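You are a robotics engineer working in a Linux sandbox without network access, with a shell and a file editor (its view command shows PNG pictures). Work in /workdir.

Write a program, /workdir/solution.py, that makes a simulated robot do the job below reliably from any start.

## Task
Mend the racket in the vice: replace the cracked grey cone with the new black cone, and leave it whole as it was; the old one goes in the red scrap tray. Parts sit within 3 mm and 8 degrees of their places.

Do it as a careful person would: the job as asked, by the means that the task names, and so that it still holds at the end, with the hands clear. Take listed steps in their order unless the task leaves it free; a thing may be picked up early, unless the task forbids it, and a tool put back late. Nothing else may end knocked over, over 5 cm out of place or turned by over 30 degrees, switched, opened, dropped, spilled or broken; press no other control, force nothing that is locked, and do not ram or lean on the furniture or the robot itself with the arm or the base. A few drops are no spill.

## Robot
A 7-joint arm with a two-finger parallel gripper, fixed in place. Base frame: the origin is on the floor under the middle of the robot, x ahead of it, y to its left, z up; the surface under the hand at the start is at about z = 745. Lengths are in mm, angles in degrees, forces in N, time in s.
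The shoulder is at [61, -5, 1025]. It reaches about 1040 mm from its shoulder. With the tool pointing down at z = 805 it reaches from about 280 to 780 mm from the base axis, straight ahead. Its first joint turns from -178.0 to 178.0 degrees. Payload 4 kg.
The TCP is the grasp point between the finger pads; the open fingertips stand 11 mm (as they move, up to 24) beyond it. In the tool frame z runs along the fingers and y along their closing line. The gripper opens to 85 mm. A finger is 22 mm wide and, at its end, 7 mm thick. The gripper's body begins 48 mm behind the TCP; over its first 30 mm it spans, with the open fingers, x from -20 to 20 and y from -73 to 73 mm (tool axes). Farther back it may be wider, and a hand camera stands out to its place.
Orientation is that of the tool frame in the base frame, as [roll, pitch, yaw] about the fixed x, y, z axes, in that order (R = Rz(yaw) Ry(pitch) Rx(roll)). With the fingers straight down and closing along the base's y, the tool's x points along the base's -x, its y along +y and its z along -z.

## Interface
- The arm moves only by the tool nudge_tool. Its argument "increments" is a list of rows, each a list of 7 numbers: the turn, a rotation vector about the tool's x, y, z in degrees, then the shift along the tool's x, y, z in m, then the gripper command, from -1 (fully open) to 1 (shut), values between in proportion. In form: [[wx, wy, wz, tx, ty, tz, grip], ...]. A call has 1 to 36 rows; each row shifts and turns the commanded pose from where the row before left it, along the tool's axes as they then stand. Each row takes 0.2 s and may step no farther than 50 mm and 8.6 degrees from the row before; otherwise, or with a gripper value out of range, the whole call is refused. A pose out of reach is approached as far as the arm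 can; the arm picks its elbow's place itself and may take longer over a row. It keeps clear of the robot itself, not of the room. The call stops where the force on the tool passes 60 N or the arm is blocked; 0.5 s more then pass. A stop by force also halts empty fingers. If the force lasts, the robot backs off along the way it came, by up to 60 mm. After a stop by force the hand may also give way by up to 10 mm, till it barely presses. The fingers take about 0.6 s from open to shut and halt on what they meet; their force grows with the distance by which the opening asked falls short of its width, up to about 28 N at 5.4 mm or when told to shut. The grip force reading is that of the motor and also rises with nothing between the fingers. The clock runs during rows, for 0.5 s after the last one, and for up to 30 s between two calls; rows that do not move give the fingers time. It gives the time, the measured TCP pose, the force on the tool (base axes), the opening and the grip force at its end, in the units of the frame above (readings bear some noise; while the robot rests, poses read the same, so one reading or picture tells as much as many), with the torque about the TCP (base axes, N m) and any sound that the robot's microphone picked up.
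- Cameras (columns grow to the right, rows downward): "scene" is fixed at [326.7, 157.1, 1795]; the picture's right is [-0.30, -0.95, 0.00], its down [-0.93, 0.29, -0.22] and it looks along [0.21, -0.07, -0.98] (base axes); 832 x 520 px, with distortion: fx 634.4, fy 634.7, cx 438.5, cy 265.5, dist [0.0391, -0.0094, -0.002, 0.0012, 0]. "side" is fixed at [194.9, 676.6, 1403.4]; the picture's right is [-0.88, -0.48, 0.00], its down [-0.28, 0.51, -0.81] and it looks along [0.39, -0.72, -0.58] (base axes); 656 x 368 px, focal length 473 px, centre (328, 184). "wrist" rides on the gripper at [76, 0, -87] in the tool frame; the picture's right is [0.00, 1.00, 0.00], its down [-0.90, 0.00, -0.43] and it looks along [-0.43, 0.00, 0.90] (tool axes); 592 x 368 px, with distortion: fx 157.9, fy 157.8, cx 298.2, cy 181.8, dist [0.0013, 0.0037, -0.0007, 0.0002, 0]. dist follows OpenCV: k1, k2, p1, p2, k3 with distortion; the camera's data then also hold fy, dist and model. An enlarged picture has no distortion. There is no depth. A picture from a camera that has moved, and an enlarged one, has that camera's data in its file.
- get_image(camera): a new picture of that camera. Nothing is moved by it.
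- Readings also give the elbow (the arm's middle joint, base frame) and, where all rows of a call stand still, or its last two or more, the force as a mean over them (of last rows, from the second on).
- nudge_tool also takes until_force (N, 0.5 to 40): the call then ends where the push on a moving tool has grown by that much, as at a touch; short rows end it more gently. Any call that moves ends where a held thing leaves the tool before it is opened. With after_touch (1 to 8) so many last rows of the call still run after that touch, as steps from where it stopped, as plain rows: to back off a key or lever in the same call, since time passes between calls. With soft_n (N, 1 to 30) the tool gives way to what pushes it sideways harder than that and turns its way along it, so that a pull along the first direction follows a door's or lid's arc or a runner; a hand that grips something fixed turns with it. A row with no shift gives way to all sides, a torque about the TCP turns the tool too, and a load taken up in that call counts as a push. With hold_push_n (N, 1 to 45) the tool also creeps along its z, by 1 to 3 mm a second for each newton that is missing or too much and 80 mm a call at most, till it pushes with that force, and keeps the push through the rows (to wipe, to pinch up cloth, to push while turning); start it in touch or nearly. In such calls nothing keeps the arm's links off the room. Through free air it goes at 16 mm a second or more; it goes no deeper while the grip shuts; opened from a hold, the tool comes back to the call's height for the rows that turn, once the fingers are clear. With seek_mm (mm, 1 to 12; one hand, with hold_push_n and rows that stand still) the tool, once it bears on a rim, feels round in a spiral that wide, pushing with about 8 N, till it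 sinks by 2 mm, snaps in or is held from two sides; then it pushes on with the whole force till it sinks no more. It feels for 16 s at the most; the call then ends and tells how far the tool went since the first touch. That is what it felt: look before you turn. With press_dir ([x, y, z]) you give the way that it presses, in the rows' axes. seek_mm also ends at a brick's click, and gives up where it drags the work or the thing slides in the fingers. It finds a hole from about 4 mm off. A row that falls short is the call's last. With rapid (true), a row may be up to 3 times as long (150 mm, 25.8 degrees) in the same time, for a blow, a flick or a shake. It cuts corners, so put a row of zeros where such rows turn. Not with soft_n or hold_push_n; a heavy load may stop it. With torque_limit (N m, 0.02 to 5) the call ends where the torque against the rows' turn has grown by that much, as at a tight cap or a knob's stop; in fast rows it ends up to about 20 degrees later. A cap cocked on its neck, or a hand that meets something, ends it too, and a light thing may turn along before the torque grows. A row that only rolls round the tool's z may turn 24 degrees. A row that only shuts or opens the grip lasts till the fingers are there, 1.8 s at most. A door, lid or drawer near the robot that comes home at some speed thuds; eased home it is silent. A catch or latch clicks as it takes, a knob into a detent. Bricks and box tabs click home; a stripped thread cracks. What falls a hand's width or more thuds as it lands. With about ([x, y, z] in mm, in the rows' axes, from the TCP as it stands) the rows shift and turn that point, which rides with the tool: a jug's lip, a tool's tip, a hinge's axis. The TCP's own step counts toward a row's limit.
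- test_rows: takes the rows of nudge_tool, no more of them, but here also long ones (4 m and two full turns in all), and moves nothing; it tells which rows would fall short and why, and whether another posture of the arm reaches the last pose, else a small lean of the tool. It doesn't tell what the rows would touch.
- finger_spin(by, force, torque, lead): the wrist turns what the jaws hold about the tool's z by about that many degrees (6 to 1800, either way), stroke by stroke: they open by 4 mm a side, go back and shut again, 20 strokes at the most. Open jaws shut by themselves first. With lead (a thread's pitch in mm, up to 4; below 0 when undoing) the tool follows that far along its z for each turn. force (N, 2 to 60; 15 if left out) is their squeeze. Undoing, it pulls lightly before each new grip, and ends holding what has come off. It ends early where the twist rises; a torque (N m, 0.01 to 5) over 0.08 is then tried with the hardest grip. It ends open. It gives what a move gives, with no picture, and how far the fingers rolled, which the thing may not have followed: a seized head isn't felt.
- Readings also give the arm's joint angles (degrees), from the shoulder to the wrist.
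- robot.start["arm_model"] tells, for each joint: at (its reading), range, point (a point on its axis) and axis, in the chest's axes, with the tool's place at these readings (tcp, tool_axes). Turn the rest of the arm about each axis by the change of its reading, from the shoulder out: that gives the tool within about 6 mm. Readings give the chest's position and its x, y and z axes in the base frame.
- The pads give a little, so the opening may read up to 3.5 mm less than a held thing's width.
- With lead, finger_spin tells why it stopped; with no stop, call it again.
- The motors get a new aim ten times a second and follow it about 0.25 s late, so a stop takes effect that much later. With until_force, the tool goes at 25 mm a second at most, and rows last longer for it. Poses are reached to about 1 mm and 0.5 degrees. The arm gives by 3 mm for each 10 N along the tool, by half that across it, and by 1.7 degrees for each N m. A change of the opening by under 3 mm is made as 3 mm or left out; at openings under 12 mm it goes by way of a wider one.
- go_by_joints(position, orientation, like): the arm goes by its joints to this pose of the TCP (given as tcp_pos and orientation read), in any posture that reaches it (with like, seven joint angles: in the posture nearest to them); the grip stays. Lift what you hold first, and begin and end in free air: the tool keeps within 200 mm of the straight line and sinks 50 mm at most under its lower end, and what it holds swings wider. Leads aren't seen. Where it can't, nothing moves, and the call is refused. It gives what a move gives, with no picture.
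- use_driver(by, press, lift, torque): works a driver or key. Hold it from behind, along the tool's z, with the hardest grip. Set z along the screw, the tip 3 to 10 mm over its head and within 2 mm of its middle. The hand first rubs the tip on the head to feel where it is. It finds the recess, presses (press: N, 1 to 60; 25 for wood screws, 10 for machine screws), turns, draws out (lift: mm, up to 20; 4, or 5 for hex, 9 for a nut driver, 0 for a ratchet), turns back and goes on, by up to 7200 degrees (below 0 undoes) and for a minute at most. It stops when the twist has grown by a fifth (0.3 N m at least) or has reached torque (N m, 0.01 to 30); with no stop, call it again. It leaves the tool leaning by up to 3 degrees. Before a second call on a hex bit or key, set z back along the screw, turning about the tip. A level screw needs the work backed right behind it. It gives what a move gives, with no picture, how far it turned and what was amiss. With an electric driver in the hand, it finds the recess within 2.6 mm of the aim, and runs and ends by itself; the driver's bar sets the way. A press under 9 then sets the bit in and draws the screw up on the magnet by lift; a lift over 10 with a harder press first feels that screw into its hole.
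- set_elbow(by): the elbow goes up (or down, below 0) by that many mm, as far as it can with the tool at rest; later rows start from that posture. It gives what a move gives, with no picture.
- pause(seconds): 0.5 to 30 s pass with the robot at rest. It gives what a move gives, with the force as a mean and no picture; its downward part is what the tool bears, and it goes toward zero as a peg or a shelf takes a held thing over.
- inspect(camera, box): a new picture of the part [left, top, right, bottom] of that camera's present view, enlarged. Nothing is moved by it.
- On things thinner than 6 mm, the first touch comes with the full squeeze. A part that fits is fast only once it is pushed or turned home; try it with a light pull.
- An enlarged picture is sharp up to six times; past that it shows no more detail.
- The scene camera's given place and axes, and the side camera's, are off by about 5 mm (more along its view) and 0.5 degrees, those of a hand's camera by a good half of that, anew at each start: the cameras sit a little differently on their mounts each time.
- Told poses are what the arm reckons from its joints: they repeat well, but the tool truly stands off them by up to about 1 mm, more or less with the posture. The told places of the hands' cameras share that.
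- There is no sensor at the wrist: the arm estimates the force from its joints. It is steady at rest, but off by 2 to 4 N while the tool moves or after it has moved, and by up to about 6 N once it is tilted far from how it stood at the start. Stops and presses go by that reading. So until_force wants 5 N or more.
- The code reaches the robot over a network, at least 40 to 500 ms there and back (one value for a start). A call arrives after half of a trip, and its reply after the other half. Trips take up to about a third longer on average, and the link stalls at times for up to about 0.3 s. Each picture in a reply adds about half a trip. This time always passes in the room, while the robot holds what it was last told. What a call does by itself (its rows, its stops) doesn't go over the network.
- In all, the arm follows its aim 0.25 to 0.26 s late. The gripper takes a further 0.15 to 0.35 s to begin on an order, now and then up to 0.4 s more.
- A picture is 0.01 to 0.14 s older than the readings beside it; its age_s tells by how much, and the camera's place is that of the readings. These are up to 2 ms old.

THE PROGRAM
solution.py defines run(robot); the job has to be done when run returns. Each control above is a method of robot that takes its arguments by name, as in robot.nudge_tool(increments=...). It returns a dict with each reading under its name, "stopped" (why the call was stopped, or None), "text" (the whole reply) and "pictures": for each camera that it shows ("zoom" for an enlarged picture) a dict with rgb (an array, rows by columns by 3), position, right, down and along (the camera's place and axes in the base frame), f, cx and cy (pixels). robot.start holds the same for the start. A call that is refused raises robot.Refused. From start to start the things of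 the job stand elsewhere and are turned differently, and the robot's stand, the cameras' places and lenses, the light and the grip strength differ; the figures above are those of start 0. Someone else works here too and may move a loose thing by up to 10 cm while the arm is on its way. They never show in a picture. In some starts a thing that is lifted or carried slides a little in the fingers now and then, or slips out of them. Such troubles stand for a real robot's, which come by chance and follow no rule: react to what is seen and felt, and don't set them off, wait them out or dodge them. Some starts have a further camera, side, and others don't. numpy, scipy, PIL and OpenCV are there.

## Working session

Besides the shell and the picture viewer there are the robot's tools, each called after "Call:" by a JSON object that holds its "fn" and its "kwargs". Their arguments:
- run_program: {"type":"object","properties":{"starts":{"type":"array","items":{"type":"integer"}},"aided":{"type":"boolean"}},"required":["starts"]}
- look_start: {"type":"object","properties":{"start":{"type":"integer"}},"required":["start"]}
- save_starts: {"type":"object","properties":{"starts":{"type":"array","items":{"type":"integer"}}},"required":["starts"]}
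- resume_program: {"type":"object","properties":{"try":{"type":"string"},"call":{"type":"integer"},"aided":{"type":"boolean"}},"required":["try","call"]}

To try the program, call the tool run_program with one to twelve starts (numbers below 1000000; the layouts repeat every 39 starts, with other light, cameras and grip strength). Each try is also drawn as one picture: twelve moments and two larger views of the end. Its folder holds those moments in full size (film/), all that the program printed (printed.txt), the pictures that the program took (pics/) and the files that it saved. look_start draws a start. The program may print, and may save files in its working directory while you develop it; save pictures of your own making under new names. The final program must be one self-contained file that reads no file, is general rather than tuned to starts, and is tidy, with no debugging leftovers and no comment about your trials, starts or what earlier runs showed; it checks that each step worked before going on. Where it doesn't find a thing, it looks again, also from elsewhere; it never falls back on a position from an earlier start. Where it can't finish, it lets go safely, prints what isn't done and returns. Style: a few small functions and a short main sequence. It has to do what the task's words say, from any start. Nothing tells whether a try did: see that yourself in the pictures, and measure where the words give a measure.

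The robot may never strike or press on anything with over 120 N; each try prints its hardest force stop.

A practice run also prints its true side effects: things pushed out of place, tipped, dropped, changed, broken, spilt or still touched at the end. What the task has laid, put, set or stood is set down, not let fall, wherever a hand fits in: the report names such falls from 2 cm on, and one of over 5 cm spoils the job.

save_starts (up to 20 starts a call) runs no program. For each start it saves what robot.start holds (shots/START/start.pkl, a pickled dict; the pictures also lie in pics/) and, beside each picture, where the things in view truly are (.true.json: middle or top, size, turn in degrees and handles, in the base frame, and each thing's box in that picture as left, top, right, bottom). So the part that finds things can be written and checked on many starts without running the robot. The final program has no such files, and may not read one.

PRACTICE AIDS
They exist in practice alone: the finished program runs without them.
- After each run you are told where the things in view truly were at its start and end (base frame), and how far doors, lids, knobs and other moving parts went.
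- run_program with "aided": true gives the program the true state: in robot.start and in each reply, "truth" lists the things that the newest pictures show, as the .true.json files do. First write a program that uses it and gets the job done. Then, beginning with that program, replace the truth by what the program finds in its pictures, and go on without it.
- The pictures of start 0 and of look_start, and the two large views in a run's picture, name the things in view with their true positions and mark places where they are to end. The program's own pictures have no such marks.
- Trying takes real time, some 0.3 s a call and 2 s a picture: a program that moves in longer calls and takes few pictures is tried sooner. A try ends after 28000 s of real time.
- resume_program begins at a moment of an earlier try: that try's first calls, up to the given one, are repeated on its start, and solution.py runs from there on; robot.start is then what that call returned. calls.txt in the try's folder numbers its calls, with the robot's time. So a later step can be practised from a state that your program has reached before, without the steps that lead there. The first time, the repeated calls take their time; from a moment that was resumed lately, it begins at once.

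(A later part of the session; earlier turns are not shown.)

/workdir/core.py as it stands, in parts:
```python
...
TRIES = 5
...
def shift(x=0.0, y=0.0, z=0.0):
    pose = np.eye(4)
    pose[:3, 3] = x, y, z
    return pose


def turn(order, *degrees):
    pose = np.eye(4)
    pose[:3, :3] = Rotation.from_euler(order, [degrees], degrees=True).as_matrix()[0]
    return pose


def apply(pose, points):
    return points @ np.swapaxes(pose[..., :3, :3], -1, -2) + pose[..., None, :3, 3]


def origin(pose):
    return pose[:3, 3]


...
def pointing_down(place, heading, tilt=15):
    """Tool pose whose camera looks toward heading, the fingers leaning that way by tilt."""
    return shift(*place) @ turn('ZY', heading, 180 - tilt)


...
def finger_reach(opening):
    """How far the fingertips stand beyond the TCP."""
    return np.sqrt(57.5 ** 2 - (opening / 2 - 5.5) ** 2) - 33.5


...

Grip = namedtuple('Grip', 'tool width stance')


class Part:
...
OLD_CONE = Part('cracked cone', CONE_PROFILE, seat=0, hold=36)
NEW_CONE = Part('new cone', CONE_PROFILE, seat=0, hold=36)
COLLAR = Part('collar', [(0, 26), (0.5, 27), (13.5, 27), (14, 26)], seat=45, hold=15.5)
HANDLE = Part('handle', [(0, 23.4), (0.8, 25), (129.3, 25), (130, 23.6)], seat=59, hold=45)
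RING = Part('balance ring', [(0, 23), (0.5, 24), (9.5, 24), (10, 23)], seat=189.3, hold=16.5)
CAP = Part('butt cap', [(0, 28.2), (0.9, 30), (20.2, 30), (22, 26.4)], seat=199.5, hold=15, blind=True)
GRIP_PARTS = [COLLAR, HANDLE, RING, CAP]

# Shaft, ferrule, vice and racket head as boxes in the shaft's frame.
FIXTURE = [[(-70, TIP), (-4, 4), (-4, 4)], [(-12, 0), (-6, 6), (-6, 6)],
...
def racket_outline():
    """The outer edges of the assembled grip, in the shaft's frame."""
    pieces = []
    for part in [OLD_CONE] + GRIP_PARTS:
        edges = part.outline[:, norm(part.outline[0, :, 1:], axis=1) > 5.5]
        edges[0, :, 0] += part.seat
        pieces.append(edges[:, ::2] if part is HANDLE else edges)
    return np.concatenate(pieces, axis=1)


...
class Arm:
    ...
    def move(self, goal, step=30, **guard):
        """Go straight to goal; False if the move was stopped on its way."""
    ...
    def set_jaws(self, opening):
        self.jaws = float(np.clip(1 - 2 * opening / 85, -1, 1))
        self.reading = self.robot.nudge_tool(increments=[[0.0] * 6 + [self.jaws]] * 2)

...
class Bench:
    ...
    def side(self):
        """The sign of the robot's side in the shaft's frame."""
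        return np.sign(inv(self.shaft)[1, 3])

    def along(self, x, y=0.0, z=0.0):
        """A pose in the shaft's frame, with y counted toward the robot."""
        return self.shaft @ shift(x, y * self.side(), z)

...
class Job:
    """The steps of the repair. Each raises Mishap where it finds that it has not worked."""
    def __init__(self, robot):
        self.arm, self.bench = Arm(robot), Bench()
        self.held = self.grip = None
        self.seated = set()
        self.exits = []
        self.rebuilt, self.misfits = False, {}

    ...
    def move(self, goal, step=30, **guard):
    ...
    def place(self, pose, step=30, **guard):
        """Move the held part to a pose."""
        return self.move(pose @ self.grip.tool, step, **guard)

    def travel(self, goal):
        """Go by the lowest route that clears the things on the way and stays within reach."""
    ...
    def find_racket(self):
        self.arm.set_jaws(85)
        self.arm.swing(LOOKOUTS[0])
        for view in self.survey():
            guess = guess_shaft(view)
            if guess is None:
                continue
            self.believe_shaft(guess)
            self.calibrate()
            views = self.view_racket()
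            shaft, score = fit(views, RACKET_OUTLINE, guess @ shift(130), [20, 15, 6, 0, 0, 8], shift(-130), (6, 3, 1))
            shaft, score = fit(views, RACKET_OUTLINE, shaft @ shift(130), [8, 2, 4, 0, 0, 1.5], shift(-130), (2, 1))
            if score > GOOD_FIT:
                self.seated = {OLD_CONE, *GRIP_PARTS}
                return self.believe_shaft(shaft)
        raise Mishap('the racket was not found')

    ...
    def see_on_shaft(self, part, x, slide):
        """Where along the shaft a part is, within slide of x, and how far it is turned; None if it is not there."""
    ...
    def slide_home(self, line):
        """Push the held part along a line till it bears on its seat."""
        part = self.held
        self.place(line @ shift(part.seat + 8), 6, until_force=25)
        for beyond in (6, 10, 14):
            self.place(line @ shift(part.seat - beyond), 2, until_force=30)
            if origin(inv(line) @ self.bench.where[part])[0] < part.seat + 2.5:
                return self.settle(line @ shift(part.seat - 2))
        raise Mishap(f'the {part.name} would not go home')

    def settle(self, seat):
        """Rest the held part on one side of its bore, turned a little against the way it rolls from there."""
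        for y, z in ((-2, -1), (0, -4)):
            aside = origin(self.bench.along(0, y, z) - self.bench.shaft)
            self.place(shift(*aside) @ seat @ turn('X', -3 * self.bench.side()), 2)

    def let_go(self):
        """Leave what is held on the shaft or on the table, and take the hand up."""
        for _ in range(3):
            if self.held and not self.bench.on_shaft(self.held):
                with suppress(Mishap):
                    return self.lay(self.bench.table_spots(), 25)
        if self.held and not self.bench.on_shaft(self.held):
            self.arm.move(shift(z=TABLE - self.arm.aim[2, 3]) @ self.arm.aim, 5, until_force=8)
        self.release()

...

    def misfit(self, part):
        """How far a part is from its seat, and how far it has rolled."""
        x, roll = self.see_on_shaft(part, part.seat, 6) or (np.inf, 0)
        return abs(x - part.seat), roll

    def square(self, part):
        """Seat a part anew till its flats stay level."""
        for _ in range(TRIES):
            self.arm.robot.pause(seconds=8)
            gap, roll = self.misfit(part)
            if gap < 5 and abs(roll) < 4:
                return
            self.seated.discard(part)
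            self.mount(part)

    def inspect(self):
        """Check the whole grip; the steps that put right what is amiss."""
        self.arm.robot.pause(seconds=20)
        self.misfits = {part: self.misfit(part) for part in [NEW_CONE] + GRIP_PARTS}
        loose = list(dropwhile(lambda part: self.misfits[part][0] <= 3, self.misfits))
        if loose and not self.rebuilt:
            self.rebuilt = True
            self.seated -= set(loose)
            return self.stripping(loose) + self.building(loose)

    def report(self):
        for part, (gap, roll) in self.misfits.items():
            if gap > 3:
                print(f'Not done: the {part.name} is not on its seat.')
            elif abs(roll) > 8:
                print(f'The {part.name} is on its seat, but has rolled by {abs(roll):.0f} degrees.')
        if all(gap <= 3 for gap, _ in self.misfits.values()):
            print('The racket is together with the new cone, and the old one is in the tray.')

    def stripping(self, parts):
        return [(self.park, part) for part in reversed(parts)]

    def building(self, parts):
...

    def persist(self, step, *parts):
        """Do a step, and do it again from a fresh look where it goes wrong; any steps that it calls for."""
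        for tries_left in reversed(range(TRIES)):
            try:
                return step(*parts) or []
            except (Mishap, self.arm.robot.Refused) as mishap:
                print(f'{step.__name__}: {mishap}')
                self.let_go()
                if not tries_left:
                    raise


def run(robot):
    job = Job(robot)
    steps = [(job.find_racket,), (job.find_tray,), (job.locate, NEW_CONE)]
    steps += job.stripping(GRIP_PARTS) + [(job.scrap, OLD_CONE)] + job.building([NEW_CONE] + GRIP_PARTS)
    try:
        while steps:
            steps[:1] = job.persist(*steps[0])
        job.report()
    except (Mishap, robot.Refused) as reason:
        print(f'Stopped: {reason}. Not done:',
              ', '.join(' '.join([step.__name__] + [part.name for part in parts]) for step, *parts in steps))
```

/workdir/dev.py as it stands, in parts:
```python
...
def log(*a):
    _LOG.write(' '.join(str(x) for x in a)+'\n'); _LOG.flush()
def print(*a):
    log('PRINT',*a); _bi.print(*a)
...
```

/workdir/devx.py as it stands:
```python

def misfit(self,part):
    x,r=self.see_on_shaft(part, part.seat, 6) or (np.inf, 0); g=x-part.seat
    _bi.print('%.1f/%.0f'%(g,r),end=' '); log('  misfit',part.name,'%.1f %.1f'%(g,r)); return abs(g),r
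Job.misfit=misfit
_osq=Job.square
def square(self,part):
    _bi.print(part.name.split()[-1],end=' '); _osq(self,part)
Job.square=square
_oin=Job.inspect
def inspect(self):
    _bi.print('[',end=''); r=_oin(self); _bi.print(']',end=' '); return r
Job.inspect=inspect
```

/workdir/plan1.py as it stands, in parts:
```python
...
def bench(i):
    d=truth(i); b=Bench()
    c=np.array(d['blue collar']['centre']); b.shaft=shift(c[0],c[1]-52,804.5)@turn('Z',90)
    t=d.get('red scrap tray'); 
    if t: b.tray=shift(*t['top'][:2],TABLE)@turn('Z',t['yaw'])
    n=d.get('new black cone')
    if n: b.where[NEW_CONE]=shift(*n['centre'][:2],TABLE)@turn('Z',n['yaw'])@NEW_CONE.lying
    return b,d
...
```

```bash
cd /workdir; cat > stat8.py <<'EOF'
import sys,glob,numpy as np
R={};F={}
for d in sorted(glob.glob(f'runs/{sys.argv[1]}_*')):
    s=d[-4:]
    for l in open(d+'/log.txt'):
        w=l.split()
        if w[:1]==['result']: R.setdefault(w[1],[]).append((s,w[2],*map(float,w[3:])))
        if w[:1]==['final']: F.setdefault(w[1],[]).append((s,w[2],*map(float,w[3:])))
for v in R:
    r=R[v]; a=np.array([x[2:] for x in r]); f=np.array([x[2:] for x in F[v]])
    pre=a[:,:2].mean(1); post=a[:,2:].mean(1); amp=np.ptp(a[:,2:],axis=1)
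    print(v,'mean %.1f sd %.1f'%(post.mean(),post.std()),'slope %.2f'%np.polyfit(pre,post,1)[0],'rocking %.2f'%(amp>1).mean(),'ok %.2f'%(abs(a[:,2:]).max(1)<6).mean(),'final ok %.2f'%(abs(f).max(1)<6.5).mean(),'moved %.1f'%(f.mean(1)-post).std())
    for s in sorted({x[0] for x in r}):
        print('   ',s,' '.join('%.0f>%.0f%s'%(p,q,'~'*(m>1)) for x,p,q,m in zip(r,pre,post,amp) if x[0]==s))
EOF
python3 stat8.py 049
```

```text
A mean 0.8 sd 3.6 slope -0.01 rocking 0.41 ok 0.81 final ok 0.81 moved 2.1Traceback (most recent call last):
  File "/workdir/stat8.py", line 14, in <module>
    print('   ',s,' '.join('%.0f>%.0f%s'%(p,q,'~'*(m>1)) for x,p,q,m in zip(r,pre,post,amp) if x[0]==s))
                  ~~~~~~~~^^^^^^^^^^^^^^^^^^^^^^^^^^^^^^^^^^^^^^^^^^^^^^^^^^^^^^^^^^^^^^^^^^^^^^^^^^^^^
  File "/workdir/stat8.py", line 14, in <genexpr>
    print('   ',s,' '.join('%.0f>%.0f%s'%(p,q,'~'*(m>1)) for x,p,q,m in zip(r,pre,post,amp) if x[0]==s))
                                              ~~~^^~~~~
TypeError: can't multiply sequence by non-int of type 'numpy.bool'
```

```bash
cd /workdir && sed -i "s/'~'\*(m>1)/'~'*int(m>1)/" stat8.py && python3 stat8.py 049
```

```text
A mean 0.8 sd 3.6 slope -0.01 rocking 0.41 ok 0.81 final ok 0.81 moved 2.1
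    1000 -10>7 -1>-2~ 6>-0 1>-5~ 11>2 14>3~ 1>3 4>2~
    1005 4>2 -3>-2~ -5>6 15>7~ 0>-4 15>-2~ 11>1 16>2
    1007 -4>3 -7>-2~ -5>2 11>-2~ 3>5 6>-0 7>6 13>1~
    1010 -4>2 3>-7~ -1>-5 7>1 -4>6 6>-3~ 6>-1 3>-2~
B mean 3.8 sd 4.0 slope 0.31 rocking 0.62 ok 0.44 final ok 0.62 moved 1.7
    1000 6>10 -2>-1~ -5>-3~ -4>-0~ 7>8 5>4~ -2>-3~ -5>-3~
    1005 6>8 -12>-1~ 14>8 20>8~ -7>8 -2>3~ 17>6 15>10~
    1007 5>7 0>8~ 0>4~ -6>5~ 4>7 10>6~ 10>7~ 12>6~
    1010 -6>-0 -6>2~ 5>-1 0>1~ 6>3 -3>-1~ 1>1 -3>5~
C mean 4.7 sd 4.7 slope 0.40 rocking 0.50 ok 0.44 final ok 0.56 moved 7.5
    1000 15>10 4>3~ -9>-4~ -6>0~ 4>5 1>-6~ -8>-2 -12>-0~
    1005 10>9 -2>1~ 18>6 15>8~ 15>11 15>6 11>3 16>12
    1007 15>7 15>8~ 10>6~ 14>12 9>5 11>10~ 16>7~ 11>9~
    1010 -8>2 1>4~ -5>-2~ -4>1~ 2>1 -6>6 -5>2~ 12>11
D mean 5.8 sd 3.9 slope 0.23 rocking 0.44 ok 0.41 final ok 0.41 moved 3.7
    1000 15>12 11>8~ 2>-2~ -1>1~ 12>11 4>10~ 11>12 9>9
    1005 -10>2 -9>-1~ 15>1 17>6 10>9 -6>8~ 17>1 13>7
    1007 2>5 11>7~ 5>7 17>10~ -7>5 1>8~ 16>7~ 14>8
    1010 -2>0 7>3 0>1~ -6>3~ 7>7 7>9~ 6>2 14>8~
```

```bash
cd /workdir && cp core.py core_v5.py && python3 - <<'EOF'
s=open('core.py').read()
a=s.index("    def misfit(self, part):"); b=s.index("    def persist(self")
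s=s[:a]+'''    def misfit(self, part):
        """How far a part is from its seat, and the angles that it shows while it rocks on the shaft."""
        places, rolls = np.transpose([self.see_on_shaft(part, part.seat, 6) or (np.inf, 0) for _ in range(3)])
        return Misfit(abs(np.median(places) - part.seat), abs(rolls).max(), (rolls.min() + rolls.max()) / 2)

    def level(self, part):
        """Stroke a seated part till its flats are level, as they were."""
        for _ in range(TRIES):
            misfit = self.misfit(part)
            if misfit.gap > 3 or misfit.worst_roll < 5.5:
                return
            self.stroke(part, misfit.mean_roll)

    def inspect(self):
        """Check the whole grip; the steps that put right what is amiss."""
        self.misfits = {part: self.misfit(part) for part in NEW_GRIP}
        self.inspections += 1
        loose = list(dropwhile(lambda part: self.misfits[part].gap <= 3, NEW_GRIP))
        rolled = list(dropwhile(lambda part: self.misfits[part].worst_roll < 6.5, NEW_GRIP[:-1]))
        if loose and self.inspections <= 2:
            self.seated -= set(loose)
            return self.stripping(loose) + self.building(loose)
        if rolled and self.inspections <= 10:
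            return [(self.level, part) for part in rolled] + [(self.inspect,)]

    def report(self):
        faults = [f'the {part.name} is not on its seat' if gap > 3 else f'the {part.name} is {roll:.0f} degrees askew'
                  for part, (gap, roll, _) in self.misfits.items() if gap > 3 or roll > 8]
        print(f'Not done: {", ".join(faults)}.' if faults else 'The racket is mended, the old cone is in the tray.')

    def stripping(self, parts):
        return [(self.park, part) for part in reversed(parts)]

    def building(self, parts):
        return [(self.mount, part) for part in parts] + [(self.inspect,)]

'''+s[b:]
s=s.replace("job.building([NEW_CONE] + GRIP_PARTS)","job.building(NEW_GRIP)")
s=s.replace("GRIP_PARTS = [COLLAR, HANDLE, RING, CAP]\n","GRIP_PARTS = [COLLAR, HANDLE, RING, CAP]\nOLD_GRIP, NEW_GRIP = [OLD_CONE] + GRIP_PARTS, [NEW_CONE] + GRIP_PARTS\n")
s=s.replace("for part in [OLD_CONE] + GRIP_PARTS","for part in OLD_GRIP").replace("{OLD_CONE, *GRIP_PARTS}","set(OLD_GRIP)")
s=s.replace("self.rebuilt, self.misfits = False, {}","self.inspections, self.misfits = 0, {}")
s=s.replace("Grip = namedtuple('Grip', 'tool width stance')\n","Grip = namedtuple('Grip', 'tool width stance')\nMisfit = namedtuple('Misfit', 'gap worst_roll mean_roll')\n")
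a=s.index("    def settle(self, seat):"); b=s.index("    def let_go(self):")
s=s[:a]+'''    def stroke(self, part, roll):
        """Roll a seated part back with a corner of the shut fingers on its top, then nudge it against its seat."""
        hand = turn('X', -14 * self.bench.side()) @ pointing_down((0, 0, 0), 0, -20)
        corners = apply(hand, np.array(list(product((-10, 10), (-7, 7), [finger_reach(0)]))))
        hand = shift(*-corners[corners[:, 2].argmin()]) @ hand
        top = self.bench.along(part.seat + max(part.length / 2, part.length - 13), 0, part.width / 2)
        way, depth = np.radians(roll) * (part.width / 2 - 2), 2.2

        def go(x, y, z, step):
            self.move(top @ shift(x, y, z) @ hand, step)
            return origin(inv(top @ shift(*origin(hand))) @ self.arm.tool)[1]

        self.arm.set_jaws(0)
        self.travel(top @ shift(0, -way, 12) @ hand)
        go(0, -way, 1.5, 3)
        aim = goal = go(0, -way, -depth, 1) + way
        reached = go(0, aim, -depth, 0.7)
        for _ in range(2):
            if abs(goal - reached) > 0.2:
                aim += goal - reached
                reached = go(0, aim, -depth, 0.7)
        go(-3, aim, -depth, 1)
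        go(-6, aim, 12, 20)
        self.arm.set_jaws(60)

'''+s[b:]
s=s.replace("                return self.settle(line @ shift(part.seat - 2))\n","                return self.place(line @ shift(part.seat - 2), 2)\n")
open('core.py','w').write(s)
open('devx.py','w').write('''
_omf=Job.misfit
def misfit(self,part):
    m=_omf(self,part); log('  misfit',part.name,'%.1f %.1f %.1f'%m); return m
Job.misfit=misfit
_ost=Job.stroke
def stroke(self,part,roll):
    _bi.print(part.name.split()[-1][:3]+'%.0f'%roll,end=' '); _ost(self,part,roll)
Job.stroke=stroke
_oin=Job.inspect
def inspect(self):
    r=_oin(self); _bi.print('['+' '.join('%.0f%s'%(m.mean_roll,'~%.0f'%m.worst_roll if m.worst_roll-abs(m.mean_roll)>.5 else '') for m in self.misfits.values())+' g%.1f]'%max(m.gap for m in self.misfits.values()),end=' '); return r
Job.inspect=inspect
''')
EOF
cat core.py dev.py devx.py > solution.py; python3 -m pyflakes core.py 2>/dev/null; python3 -c "import core"
```

```text
(no output)
```

Call:
{"fn": "run_program", "kwargs": {"starts": [1012,1013,1014,1015,1016,1017,1018,1019]}}

```text
start 1012: the program ran to its end; ended at 1182 s after 1033 calls; force stops 0; side effects: none; picture: runs/050_start1012/film.png
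truly, at the start (base frame, mm): new black cone middle [545.0, -95.0, 758.0], turned 62.0 degrees; blue collar middle [696.0, 112.0, 804.0], turned -90.0 degrees; orange racket handle middle [696.0, 185.0, 804.0], turned 90.0 degrees; balance ring middle [696.0, 255.0, 804.0], turned -90.0 degrees; white butt cap middle [696.0, 271.0, 805.0], turned -90.0 degrees; cracked grey cone middle [696.0, 83.0, 804.0], turned -90.0 degrees; red scrap tray top [687.0, 337.0, 749.0], turned -83.0 degrees
truly, at the end (base frame, mm): new black cone middle [696.0, 83.0, 804.0], turned -180.0 degrees; blue collar middle [696.0, 112.0, 804.0], turned -180.0 degrees; orange racket handle middle [696.0, 184.0, 804.0], turned -180.0 degrees; balance ring middle [696.0, 254.0, 804.0], turned 0.0 degrees; white butt cap middle [696.0, 271.0, 805.0], turned 0.0 degrees; cracked grey cone middle [687.0, 343.0, 763.0], turned 87.0 degrees; red scrap tray top [687.0, 337.0, 749.0], turned -83.0 degrees; red scrap tray middle [687.0, 337.0, 759.0], turned -83.0 degrees; handle leaflet middle [874.0, 248.0, 878.0], turned -87.0 degrees
[5~6 11 9 10~11 -2 g0.6] col11 han8 han9 han7 han7 rin9 rin9 rin-5 [5 -1 7 2~5 -2 g0.7] han7 han10 han8 han9 han8 rin6 rin6 rin7 rin5 [5 -4 1 5~7 -2 g0.7] rin4 rin6 rin7 rin6 rin6 [13 6 10 6 -2 g0.5] con13 con10 con10 con10 con9 han9 han9 han10 han8 han10 rin10 rin9 [10 0 12 5 -2 g0.8] con10 con10 con9 con7 han11 rin5 rin7 rin-3 [7 3 5 -3~5 -2 g0.4] con7 con8 con6 col3 [5 6 5 -5 -2 g0.7] The racket is mended, the old cone is in the tray.

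start 1013: the program ran to its end; ended at 507 s after 395 calls; force stops 0; side effects: none; picture: runs/050_start1013/film.png
truly, at the start (base frame, mm): new black cone middle [463.0, 54.0, 758.0], turned 95.0 degrees; blue collar middle [646.0, 112.0, 804.0], turned -90.0 degrees; orange racket handle middle [646.0, 185.0, 804.0], turned 90.0 degrees; balance ring middle [646.0, 255.0, 804.0], turned -90.0 degrees; white butt cap middle [646.0, 271.0, 805.0], turned -90.0 degrees; cracked grey cone middle [646.0, 83.0, 804.0], turned -90.0 degrees; red scrap tray top [657.0, 295.0, 749.0], turned -38.0 degrees
truly, at the end (base frame, mm): new black cone middle [646.0, 83.0, 804.0], turned -1.0 degrees; blue collar middle [646.0, 112.0, 804.0], turned 0.0 degrees; orange racket handle middle [646.0, 184.0, 804.0], turned -180.0 degrees; balance ring middle [646.0, 254.0, 804.0], turned -180.0 degrees; white butt cap middle [646.0, 271.0, 805.0], turned -1.0 degrees; cracked grey cone middle [649.0, 312.0, 761.0], turned -90.0 degrees; red scrap tray top [657.0, 295.0, 749.0], turned -38.0 degrees; red scrap tray middle [657.0, 295.0, 759.0], turned -38.0 degrees; handle leaflet middle [902.0, 34.0, 878.0], turned -92.0 degrees
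[3 15 9 9 -1 g0.4] col14 han10 rin9 rin-5 rin5 [-3 -8 5 1~5 -1 g1.3] col-8 col-8 han9 rin6 [-1 -3 1 -5~6 -1 g1.1] The racket is mended, the old cone is in the tray.

start 1014: the program ran to its end; ended at 402 s after 315 calls; force stops 0; side effects: none; picture: runs/050_start1014/film.png
truly, at the start (base frame, mm): new black cone middle [478.0, 45.0, 758.0], turned 100.0 degrees; blue collar middle [646.0, 162.0, 804.0], turned -90.0 degrees; orange racket handle middle [646.0, 234.0, 804.0], turned 90.0 degrees; balance ring middle [646.0, 304.0, 804.0], turned -90.0 degrees; white butt cap middle [646.0, 321.0, 805.0], turned -90.0 degrees; cracked grey cone middle [646.0, 133.0, 804.0], turned -90.0 degrees; red scrap tray top [499.0, 171.0, 749.0], turned 34.0 degrees; red scrap tray middle [499.0, 171.0, 759.0], turned 34.0 degrees
truly, at the end (base frame, mm): new black cone middle [646.0, 132.0, 804.0], turned -179.0 degrees; blue collar middle [646.0, 162.0, 804.0], turned 0.0 degrees; orange racket handle middle [646.0, 234.0, 804.0], turned 180.0 degrees; balance ring middle [646.0, 304.0, 804.0], turned -180.0 degrees; white butt cap middle [646.0, 321.0, 805.0], turned 0.0 degrees; cracked grey cone middle [497.0, 169.0, 763.0], turned 36.0 degrees; red scrap tray top [499.0, 171.0, 749.0], turned 34.0 degrees; red scrap tray middle [499.0, 171.0, 759.0], turned 34.0 degrees; handle leaflet middle [870.0, 118.0, 878.0], turned -87.0 degrees
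[6 15 8 9~11 0 g1.0] col15 col6 col10 han11 han4 rin11 [2 -6 4 1 -0 g0.9] The racket is mended, the old cone is in the tray.

start 1015: the program ran to its end; ended at 604 s after 390 calls; force stops 0; side effects: none; picture: runs/050_start1015/film.png
truly, at the start (base frame, mm): new black cone middle [443.0, 80.0, 758.0], turned 50.0 degrees; blue collar middle [646.0, 162.0, 804.0], turned -90.0 degrees; orange racket handle middle [646.0, 234.0, 804.0], turned 90.0 degrees; balance ring middle [646.0, 304.0, 804.0], turned -90.0 degrees; white butt cap middle [646.0, 321.0, 805.0], turned -90.0 degrees; cracked grey cone middle [646.0, 133.0, 804.0], turned -90.0 degrees; red scrap tray top [604.0, 185.0, 749.0], turned -146.0 degrees
truly, at the end (base frame, mm): new black cone middle [646.0, 133.0, 804.0], turned 0.0 degrees; blue collar middle [646.0, 162.0, 804.0], turned -178.0 degrees; orange racket handle middle [646.0, 234.0, 804.0], turned 0.0 degrees; balance ring middle [646.0, 304.0, 804.0], turned 0.0 degrees; white butt cap middle [646.0, 321.0, 805.0], turned -5.0 degrees; cracked grey cone middle [587.0, 182.0, 761.0], turned -18.0 degrees; red scrap tray top [604.0, 185.0, 749.0], turned -146.0 degrees; red scrap tray middle [604.0, 185.0, 759.0], turned -146.0 degrees; handle leaflet middle [890.0, 293.0, 878.0], turned -83.0 degrees
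[-15 -15 -7 8 -0 g0.9] con-15 col-11 col-6 col-4 col-5 han-12 rin8 rin5 rin5 rin6 rin9 [-1 -0 -4 0~1 -0 g1.2] The racket is mended, the old cone is in the tray.

start 1016: the program ran to its end; ended at 405 s after 302 calls; force stops 0; side effects: none; picture: runs/050_start1016/film.png
truly, at the start (base frame, mm): new black cone middle [529.0, 15.0, 758.0], turned 100.0 degrees; blue collar middle [646.0, 162.0, 804.0], turned -90.0 degrees; orange racket handle middle [646.0, 234.0, 804.0], turned 90.0 degrees; balance ring middle [646.0, 304.0, 804.0], turned -90.0 degrees; white butt cap middle [646.0, 321.0, 805.0], turned -90.0 degrees; cracked grey cone middle [646.0, 133.0, 804.0], turned -90.0 degrees; red scrap tray top [518.0, 142.0, 749.0], turned 153.0 degrees; red scrap tray middle [518.0, 142.0, 759.0], turned 153.0 degrees
truly, at the end (base frame, mm): new black cone middle [646.0, 132.0, 804.0], turned -180.0 degrees; blue collar middle [646.0, 162.0, 804.0], turned -180.0 degrees; orange racket handle middle [646.0, 234.0, 805.0], turned 0.0 degrees; balance ring middle [646.0, 304.0, 804.0], turned 180.0 degrees; white butt cap middle [646.0, 321.0, 805.0], turned -1.0 degrees; cracked grey cone middle [519.0, 142.0, 761.0], turned 72.0 degrees; red scrap tray top [518.0, 142.0, 749.0], turned 153.0 degrees; red scrap tray middle [518.0, 142.0, 759.0], turned 153.0 degrees; handle leaflet middle [847.0, 112.0, 878.0], turned -91.0 degrees
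[1 -8 7 9~10 -1 g1.0] col-8 han9 rin12 rin-3 rin-1 [3 4 -2 1~5 -1 g1.6] The racket is mended, the old cone is in the tray.

start 1017: the program ran to its end; ended at 690 s after 534 calls; force stops 0; side effects: none; picture: runs/050_start1017/film.png
truly, at the start (base frame, mm): new black cone middle [426.0, 44.0, 758.0], turned 107.0 degrees; blue collar middle [646.0, 112.0, 804.0], turned -90.0 degrees; orange racket handle middle [646.0, 184.0, 804.0], turned 90.0 degrees; balance ring middle [646.0, 254.0, 804.0], turned -90.0 degrees; white butt cap middle [646.0, 271.0, 805.0], turned -90.0 degrees; cracked grey cone middle [646.0, 83.0, 804.0], turned -90.0 degrees; red scrap tray top [624.0, 210.0, 749.0], turned -12.0 degrees
truly, at the end (base frame, mm): new black cone middle [646.0, 82.0, 804.0], turned 0.0 degrees; blue collar middle [646.0, 112.0, 804.0], turned -180.0 degrees; orange racket handle middle [646.0, 184.0, 804.0], turned -180.0 degrees; balance ring middle [646.0, 254.0, 804.0], turned 180.0 degrees; white butt cap middle [646.0, 271.0, 805.0], turned -1.0 degrees; cracked grey cone middle [608.0, 212.0, 761.0], turned 0.0 degrees; red scrap tray top [624.0, 210.0, 749.0], turned -12.0 degrees; red scrap tray middle [624.0, 210.0, 759.0], turned -12.0 degrees; handle leaflet middle [887.0, 54.0, 878.0], turned -85.0 degrees
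[-13 -11 -8 -5 -0 g1.4] con-13 col-11 col4 col-5 han-8 han6 han5 han7 han10 rin-9 [5 -10 7 -9~9 -0 g1.4] col-10 col5 col6 col6 col9 han9 rin-12 [-0 12 -0 0~2 -0 g1.4] col12 [-1 4~6 1 2 -0 g1.6] The racket is mended, the old cone is in the tray.

start 1018: the program ran to its end; ended at 921 s after 784 calls; force stops 0; side effects: none; picture: runs/050_start1018/film.png
truly, at the start (base frame, mm): new black cone middle [358.0, 44.0, 758.0], turned 76.0 degrees; blue collar middle [596.0, 212.0, 804.0], turned -90.0 degrees; orange racket handle middle [596.0, 285.0, 804.0], turned 90.0 degrees; balance ring middle [596.0, 355.0, 804.0], turned -90.0 degrees; white butt cap middle [596.0, 371.0, 805.0], turned -90.0 degrees; cracked grey cone middle [596.0, 183.0, 804.0], turned -90.0 degrees; red scrap tray top [596.0, 442.0, 749.0], turned 154.0 degrees; handle leaflet middle [821.0, 326.0, 878.0], turned -95.0 degrees
truly, at the end (base frame, mm): new black cone middle [596.0, 183.0, 804.0], turned -177.0 degrees; blue collar middle [596.0, 212.0, 805.0], turned -180.0 degrees; orange racket handle middle [596.0, 284.0, 804.0], turned -180.0 degrees; balance ring middle [596.0, 354.0, 804.0], turned -180.0 degrees; white butt cap middle [596.0, 371.0, 805.0], turned 0.0 degrees; cracked grey cone middle [589.0, 446.0, 761.0], turned 72.0 degrees; red scrap tray top [596.0, 442.0, 749.0], turned 154.0 degrees; red scrap tray middle [596.0, 442.0, 759.0], turned 154.0 degrees; handle leaflet middle [821.0, 326.0, 878.0], turned -95.0 degrees
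[-2 -13 -2 -12 -1 g1.0] col-13 col-8 col-9 col-7 col-3 rin-13 rin5 rin-3 [-5 -8 4 -1~3 -1 g1.6] col-8 col-2 col-9 han10 han-6 rin-4 rin5 [2 4 7 -9~10 -0 g1.3] han7 rin-8 rin5 rin-5 [-3 9 4 7 -1 g1.7] col9 col-6 col-6 col-9 col-9 han10 han6 han-6 rin10 [-7 -12 4 -0 -1 g1.5] con-7 col-13 [0 3~5 4 1~2 -1 g1.5] The racket is mended, the old cone is in the tray.

start 1019: the program ran to its end; ended at 373 s after 254 calls; force stops 0; side effects: none; picture: runs/050_start1019/film.png
truly, at the start (base frame, mm): new black cone middle [505.0, -151.0, 758.0], turned 72.0 degrees; blue collar middle [596.0, 62.0, 804.0], turned -90.0 degrees; orange racket handle middle [596.0, 135.0, 804.0], turned 90.0 degrees; balance ring middle [596.0, 205.0, 804.0], turned -90.0 degrees; white butt cap middle [596.0, 221.0, 805.0], turned -90.0 degrees; cracked grey cone middle [596.0, 33.0, 804.0], turned -90.0 degrees; red scrap tray top [592.0, 263.0, 749.0], turned -156.0 degrees; handle leaflet middle [852.0, -10.0, 878.0], turned -91.0 degrees
truly, at the end (base frame, mm): new black cone middle [596.0, 33.0, 805.0], turned -178.0 degrees; blue collar middle [596.0, 62.0, 804.0], turned -180.0 degrees; orange racket handle middle [596.0, 134.0, 804.0], turned -180.0 degrees; balance ring middle [596.0, 204.0, 804.0], turned -180.0 degrees; white butt cap middle [596.0, 221.0, 805.0], turned -2.0 degrees; cracked grey cone middle [583.0, 265.0, 761.0], turned -72.0 degrees; red scrap tray top [592.0, 263.0, 749.0], turned -156.0 degrees; red scrap tray middle [592.0, 263.0, 759.0], turned -156.0 degrees; handle leaflet middle [852.0, -10.0, 878.0], turned -91.0 degrees
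[3 5 0 10~11 -0 g1.1] rin10 [3 5 0 0~5 -0 g1.2] The racket is mended, the old cone is in the tray.
```

```bash
cd /workdir; grep -E "go<stroke|misfit" runs/050_start1012/log.txt | sed -n '20,62p' | sed -E 's/ op=.*//; s/mv go<stroke<stroke *//' | cut -c1-150; grep "fit find_racket" runs/050_start101[2389]/log.txt | cut -c1-170; grep -h exits runs/050_start101[2389]/log.txt
```

```text
  misfit butt cap 0.6 1.6 -1.6
  fit see_on_shaft<misfit<misfit   [696.  104.  804.7] h=90.0 p=0.0 score=0.38 d=[-0.6  0.5 -1.2]
  fit see_on_shaft<misfit<misfit   [696.3 105.3 804.9] h=90.0 p=0.0 score=0.37 d=[ 0.8  0.2 -1.1]
  fit see_on_shaft<misfit<misfit   [696.6 105.5 804.5] h=90.0 p=0.0 score=0.37 d=[ 1.  -0.1 -1.5]
  misfit collar 0.8 11.0 11.0
  t=372 c=[699.  110.1 846.9 -94.9 -19.2  15. ] e=[-0.2 -0.2 -0.7] F=[-1.2, -0.7, -0.4]
  t=374 c=[699.3 110.3 843.5 -94.9 -19.2  15. ] e=[ 0.1  0.  -0.4] F=[-1.5, -1.7, 0.2]
  t=375 c=[698.  110.6 844.  -94.9 -19.2  15. ] e=[0.9 0.3 0.1] F=[-0.9, -2.1, 0.1]
  t=376 c=[696.4 110.5 844.2 -95.  -19.2  15.1] e=[0.2 0.2 0.3] F=[0.0, -2.4, 1.5]
  t=377 c=[696.5 110.5 844.2 -94.9 -19.2  15.1] e=[-0.4  0.2  0.3] F=[0.0, -2.2, 1.4]
  t=378 c=[697.1 109.4 843.8 -94.9 -19.   15.1] e=[ 0.2  2.1 -0.1] F=[0.4, 0.3, 1.3]
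  t=379 c=[696.5 103.2 856.9 -94.9 -19.2  14.9] e=[-0.4 -1.1 -1.2] F=[-1.3, -2.2, -2.7]
  fit see_on_shaft<misfit<misfit   [696.5 105.  804.7] h=90.0 p=0.0 score=0.41 d=[ 0.5 -0.  -1.3]
  fit see_on_shaft<misfit<misfit   [696.8 105.  805. ] h=90.0 p=0.0 score=0.43 d=[ 0.5 -0.3 -1. ]
  fit see_on_shaft<misfit<misfit   [696.7 105.2 805. ] h=90.0 p=0.0 score=0.45 d=[ 0.6 -0.3 -0.9]
  misfit collar 0.5 5.4 2.3
  fit see_on_shaft<misfit<misfit   [696.7 119.8 805.9] h=90.0 p=0.0 score=0.44 d=[ 1.2 -0.2 -0.1]
  fit see_on_shaft<misfit<misfit   [696.7 118.8 805.6] h=90.0 p=0.0 score=0.44 d=[ 0.3 -0.3 -0.4]
  fit see_on_shaft<misfit<misfit   [696.7 118.6 806.3] h=90.0 p=0.0 score=0.44 d=[ 0.1 -0.3  0.3]
  misfit handle 0.3 7.8 7.8
  t=390 c=[698.5 233.9 846.5 -94.8 -19.   14.6] e=[ 0.1 -0.4 -0.1] F=[-0.6, -1.8, 1.0]
  t=392 c=[698.5 234.2 842.8 -94.8 -19.   14.7] e=[ 0.1 -0.1 -0.1] F=[-0.9, -1.2, 0.6]
  t=393 c=[697.1 234.4 843.2 -94.9 -19.4  15. ] e=[0.  0.1 0.3] F=[0.0, -1.4, 0.1]
  t=394 c=[697.2 231.8 842.8 -94.9 -19.4  15. ] e=[ 0.1  0.5 -0.1] F=[-0.3, -0.1, 0.0]
  t=395 c=[697.  228.6 856.8 -94.9 -19.4  14.9] e=[-0.1  0.3 -0.3] F=[-1.3, -2.1, -2.6]
  fit see_on_shaft<misfit<misfit   [696.6 119.2 805.3] h=90.0 p=0.0 score=0.42 d=[ 0.7 -0.1 -0.6]
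  fit see_on_shaft<misfit<misfit   [696.5 118.7 805.2] h=90.0 p=0.0 score=0.41 d=[ 0.2 -0.1 -0.7]
  fit see_on_shaft<misfit<misfit   [696.6 118.7 805.1] h=90.0 p=0.0 score=0.42 d=[ 0.1 -0.1 -0.8]
  misfit handle 0.2 9.5 9.4
  t=404 c=[698.4 233.9 846.8 -95.  -19.7  14.7] e=[-0.3 -0.4  0.2] F=[-1.6, -1.2, -0.4]
  t=405 c=[698.2 234.3 842.8 -95.  -19.7  14.8] e=[-0.5  0.  -0.1] F=[-1.3, -1.6, -0.9]
  t=407 c=[696.3 234.4 843.1 -95.  -19.6  14.8] e=[-0.2  0.1  0.2] F=[-0.2, -1.8, -1.1]
  t=408 c=[696.4 231.7 843.1 -95.  -19.7  14.8] e=[-0.1  0.4  0.2] F=[-1.1, -0.9, -1.5]
  t=409 c=[696.2 227.9 856.9 -95.  -19.7  14.7] e=[-0.3 -0.4 -0.2] F=[-1.7, -0.8, -2.5]
  fit see_on_shaft<misfit<misfit   [696.4 118.4 805.5] h=90.0 p=0.0 score=0.46 d=[-0.1  0.  -0.4]
  fit see_on_shaft<misfit<misfit   [696.8 118.1 805.8] h=90.0 p=0.0 score=0.46 d=[-0.4 -0.3 -0.1]
  fit see_on_shaft<misfit<misfit   [696.5 118.3 805.7] h=90.0 p=0.0 score=0.47 d=[-0.3 -0.  -0.2]
  misfit handle 0.3 7.3 7.2
  t=418 c=[698.1 234.3 846.7 -94.9 -19.6  14.8] e=[-0.2  0.   0.1] F=[-1.4, -1.1, -0.5]
  t=420 c=[698.2 234.2 842.9 -94.9 -19.5  14.9] e=[-0.1 -0.1  0. ] F=[-1.0, -1.0, 0.3]
  t=421 c=[696.5 234.5 843.1 -94.9 -19.5  14.8] e=[-0.4  0.2  0.2] F=[-1.3, -1.4, -0.9]
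  t=422 c=[696.6 234.4 843.  -94.9 -19.5  14.8] e=[-0.7  0.1  0.1] F=[-1.2, -1.4, -0.6]
  t=422 c=[697.9 233.8 842.9 -94.9 -19.6  14.8] e=[ 0.4 -0.5  0. ] F=[-2.6, -0.9, -1.0]
runs/050_start1012/log.txt:  fit find_racket<_persist<run     [696.5  59.5 806. ] h=90.0 p=0.0 score=0.31 d=[-0.6 -1.1  1.5]
runs/050_start1012/log.txt:  fit find_racket<_persist<run     [696.5  59.5 805.9] h=90.0 p=0.0 score=0.31 d=[ 0.   0.  -0.1]
runs/050_start1013/log.txt:  fit find_racket<_persist<run     [646.   59.6 804. ] h=90.1 p=0.0 score=0.29 d=[-3.6 -0.8 -0.5]
runs/050_start1013/log.txt:  fit find_racket<_persist<run     [646.   59.7 803.9] h=90.1 p=0.0 score=0.29 d=[ 0.1  0.  -0. ]
runs/050_start1018/log.txt:  fit find_racket<_persist<run     [596.2 160.6 804.6] h=90.1 p=0.0 score=0.32 d=[-3.6  5.6  0.1]
runs/050_start1018/log.txt:  fit find_racket<_persist<run     [596.1 160.6 804.6] h=90.1 p=0.0 score=0.32 d=[-0.  0.  0.]
runs/050_start1019/log.txt:  fit find_racket<_persist<run     [595.9  10.3 803. ] h=89.9 p=0.0 score=0.32 d=[ 1.7 -3.1 -1.5]
runs/050_start1019/log.txt:  fit find_racket<_persist<run     [595.8  10.3 803.1] h=89.9 p=0.0 score=0.32 d=[-0.   0.1  0.2]
exits [[-0.3, -0.7], [-0.1, -0.1], [-0.2, -0.3], [0.0, -1.3], [0.0, -1.1]] cpu 44
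exits [[-0.1, 0.5], [0.0, 0.5], [-0.3, 0.0], [-0.2, -0.2], [-0.5, 0.6]] cpu 22
exits [[0.0, 1.1], [0.0, 1.1], [-0.2, 1.0], [0.1, 0.3], [0.3, 0.9]] cpu 36
exits [[-0.4, -0.0], [0.2, 0.8], [0.3, 0.5], [-0.0, 1.0], [0.2, 1.1]] cpu 19
```

```bash
cd /workdir && cat > stat9.py <<'EOF'
import sys,re,glob,numpy as np
for d in sorted(glob.glob(f'runs/{sys.argv[1]}')):
    L=open(d+'/log.txt').read().split('\n'); cur=[]; last=None; out=[]
    for l in L:
        if 'go<stroke' in l:
            c=re.search(r'c=\[(.*?)\] e=\[(.*?)\]',l); cur.append(np.r_[np.array(c[1].split(),float)[:3],np.array(c[2].split(),float)])
        elif l.startswith('  misfit'):
            w=l.split(); m=float(w[-1]); am=float(w[-2])-abs(m)
            if cur:
                cur=np.array(cur); k=np.argmin(abs(cur[:,2]-cur[:,2].min())>0.8)
                out.append('%s %.0f>%.0f%s z%.1f dy%.1f cl(%.1f,%.1f)'%(w[-4][:3],last,m,'~'*int(am>.5),cur[-3,5],-(cur[-3,0]-cur[1,0]),cur[-2,1]-cur[-3,1],-(cur[-2,0]-cur[-3,0])))
            cur=[]; last=m
    print(d,len(out)); print(' | '.join(out))
EOF
python3 stat9.py '050_start101[578]'
```

```text
runs/050_start1015 11
con -15>3 z1.6 dy-2.9 cl(-0.8,0.1) | col -11>-6~ z2.3 dy-2.2 cl(-1.7,0.2) | col -6>-4~ z2.0 dy-1.6 cl(-1.2,0.5) | col -4>-5~ z2.1 dy-1.2 cl(-1.1,0.5) | col -5>1~ z1.9 dy-0.9 cl(-0.6,0.3) | han -12>-1 z2.4 dy-2.3 cl(-1.4,1.1) | rin 8>5~ z2.1 dy1.4 cl(-0.9,0.4) | rin 5>5~ z2.3 dy1.4 cl(-0.5,0.6) | rin 5>6~ z2.2 dy0.9 cl(-0.8,1.1) | rin 6>9~ z2.0 dy1.1 cl(-0.7,0.4) | con 9>-1 z2.4 dy2.3 cl(-1.3,0.6)
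runs/050_start1017 18
con -13>3 z1.5 dy-2.5 cl(-1.9,0.1) | col -11>4~ z1.7 dy-2.2 cl(-2.2,-0.3) | col 4>-5~ z1.6 dy0.4 cl(-0.5,0.8) | col -5>-3~ z1.2 dy-1.5 cl(-0.7,0.3) | han -8>6 z1.6 dy-2.0 cl(-0.4,0.2) | han 6>6 z1.7 dy1.1 cl(-0.9,0.3) | han 6>7 z1.6 dy0.9 cl(-0.1,0.4) | han 7>10 z2.0 dy1.4 cl(-0.5,0.4) | rin 10>-9 z2.1 dy2.5 cl(-0.1,0.2) | rin -9>-3~ z2.0 dy-1.1 cl(-1.3,0.6) | col -10>5~ z1.6 dy-2.1 cl(-0.5,-0.9) | col 5>6 z1.6 dy1.1 cl(-1.1,-0.0) | col 6>6 z1.7 dy1.3 cl(-0.5,-0.3) | col 6>9 z1.6 dy1.3 cl(-1.8,0.3) | han 9>9 z1.5 dy1.7 cl(-0.2,-0.1) | han 9>-2~ z2.0 dy2.1 cl(-0.2,0.8) | rin -12>-3~ z1.8 dy-2.2 cl(-1.4,-0.3) | col 12>1 z1.6 dy2.3 cl(-0.6,-0.1)
runs/050_start1018 30
col -13>-8~ z1.9 dy-1.8 cl(-1.3,0.8) | col -8>-9~ z1.8 dy-1.7 cl(-1.9,0.2) | col -9>-7~ z1.5 dy-1.5 cl(-0.7,0.8) | col -7>-3~ z1.5 dy-1.2 cl(-0.8,0.1) | han -3>4 z1.4 dy-0.8 cl(-1.4,0.6) | rin -13>5~ z1.6 dy-2.4 cl(-1.1,-0.1) | rin 5>-3~ z1.5 dy0.7 cl(-1.5,1.1) | rin -3>0~ z1.6 dy-0.7 cl(-1.1,-0.0) | col -8>-2~ z1.6 dy-1.6 cl(-0.3,-0.6) | col -2>-9~ z1.3 dy-0.4 cl(-0.3,0.4) | col -9>1~ z1.2 dy-1.8 cl(-0.9,-0.4) | han 10>-6 z1.5 dy1.9 cl(0.0,1.0) | han -6>5 z1.3 dy-1.1 cl(-0.3,-0.1) | rin -4>5~ z1.4 dy-0.4 cl(-1.0,-0.0) | rin 5>-4~ z1.7 dy1.4 cl(-1.4,1.2) | han 7>1 z1.6 dy1.2 cl(-0.1,0.5) | rin -8>5~ z1.6 dy-1.5 cl(-2.0,-0.1) | rin 5>-5~ z1.7 dy1.1 cl(-0.7,0.8) | rin -5>2~ z1.2 dy-1.2 cl(-1.5,0.2) | col 9>-6~ z1.4 dy2.4 cl(-1.3,1.1) | col -6>-6~ z1.8 dy-1.6 cl(-0.3,0.5) | col -6>-9 z1.4 dy-1.2 cl(-0.6,0.7) | col -9>-9~ z1.5 dy-1.8 cl(-1.3,0.3) | han -9>10 z1.4 dy-2.1 cl(-1.2,1.2) | han 10>6~ z1.5 dy1.9 cl(-0.2,1.2) | han 6>-6 z2.0 dy1.8 cl(-0.3,1.0) | han -6>-5 z1.4 dy-1.0 cl(-0.6,-0.2) | rin 10>-0 z2.0 dy2.5 cl(-1.6,0.8) | con -7>-0 z1.1 dy-1.9 cl(-1.1,0.6) | col -13>-1~ z1.5 dy-2.4 cl(-0.8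,-1.1)
```

```bash
cd /workdir && python3 - <<'EOF'
s=open('core.py').read()
a=s.index("    def stroke(self, part, roll):"); b=s.index("    def let_go(self):")
s=s[:a]+'''    def settle(self, seat):
        """Rest the held part on one side of its bore, turned a little against the way it rolls from there."""
        for y, z in ((-2, -1), (0, -4)):
            aside = origin(self.bench.along(0, y, z) - self.bench.shaft)
            self.place(shift(*aside) @ seat @ turn('X', -3 * self.bench.side()), 2)

    def stroke(self, part, roll):
        """Roll a seated part back with a corner of the shut fingers on its top, then nudge it against its seat."""
        hand = turn('X', -14 * self.bench.side()) @ pointing_down((0, 0, 0), 0, -20)
        corners = apply(hand, np.array(list(product((-10, 10), (-7, 7), [finger_reach(0)]))))
        hand = shift(*-corners[corners[:, 2].argmin()]) @ hand
        top = self.bench.along(part.seat + max(part.length / 2, part.length - 13), 0, part.width / 2)
        way = np.radians(roll) * (part.width / 2 - 2)

        def go(x, y, z, step=1):
            self.move(top @ shift(x, y, z) @ hand, step)
            return origin(inv(top) @ self.arm.tool) - origin(hand)

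        self.arm.set_jaws(0)
        self.travel(top @ shift(0, -way, 12) @ hand)
        go(0, -way, 1.5, 3)
        for depth in (2, 3, 4):
            _, start, height = go(0, -way, -depth)
            if height > 1 - depth:
                break
        aim, short = start, way
        for _ in range(3):
            aim += short
            short = start + way - go(0, aim, -depth, 0.7)[1]
            if abs(short) < 0.2:
                break
        go(-3, aim, -depth)
        go(-6, aim, 12, 20)
        self.arm.set_jaws(60)

'''+s[b:]
s=s.replace("                return self.place(line @ shift(part.seat - 2), 2)\n","                return self.settle(line @ shift(part.seat - 2))\n")
open('core.py','w').write(s)
EOF
cat core.py dev.py devx.py > solution.py; python3 -c "import core"
```

```text
(no output)
```

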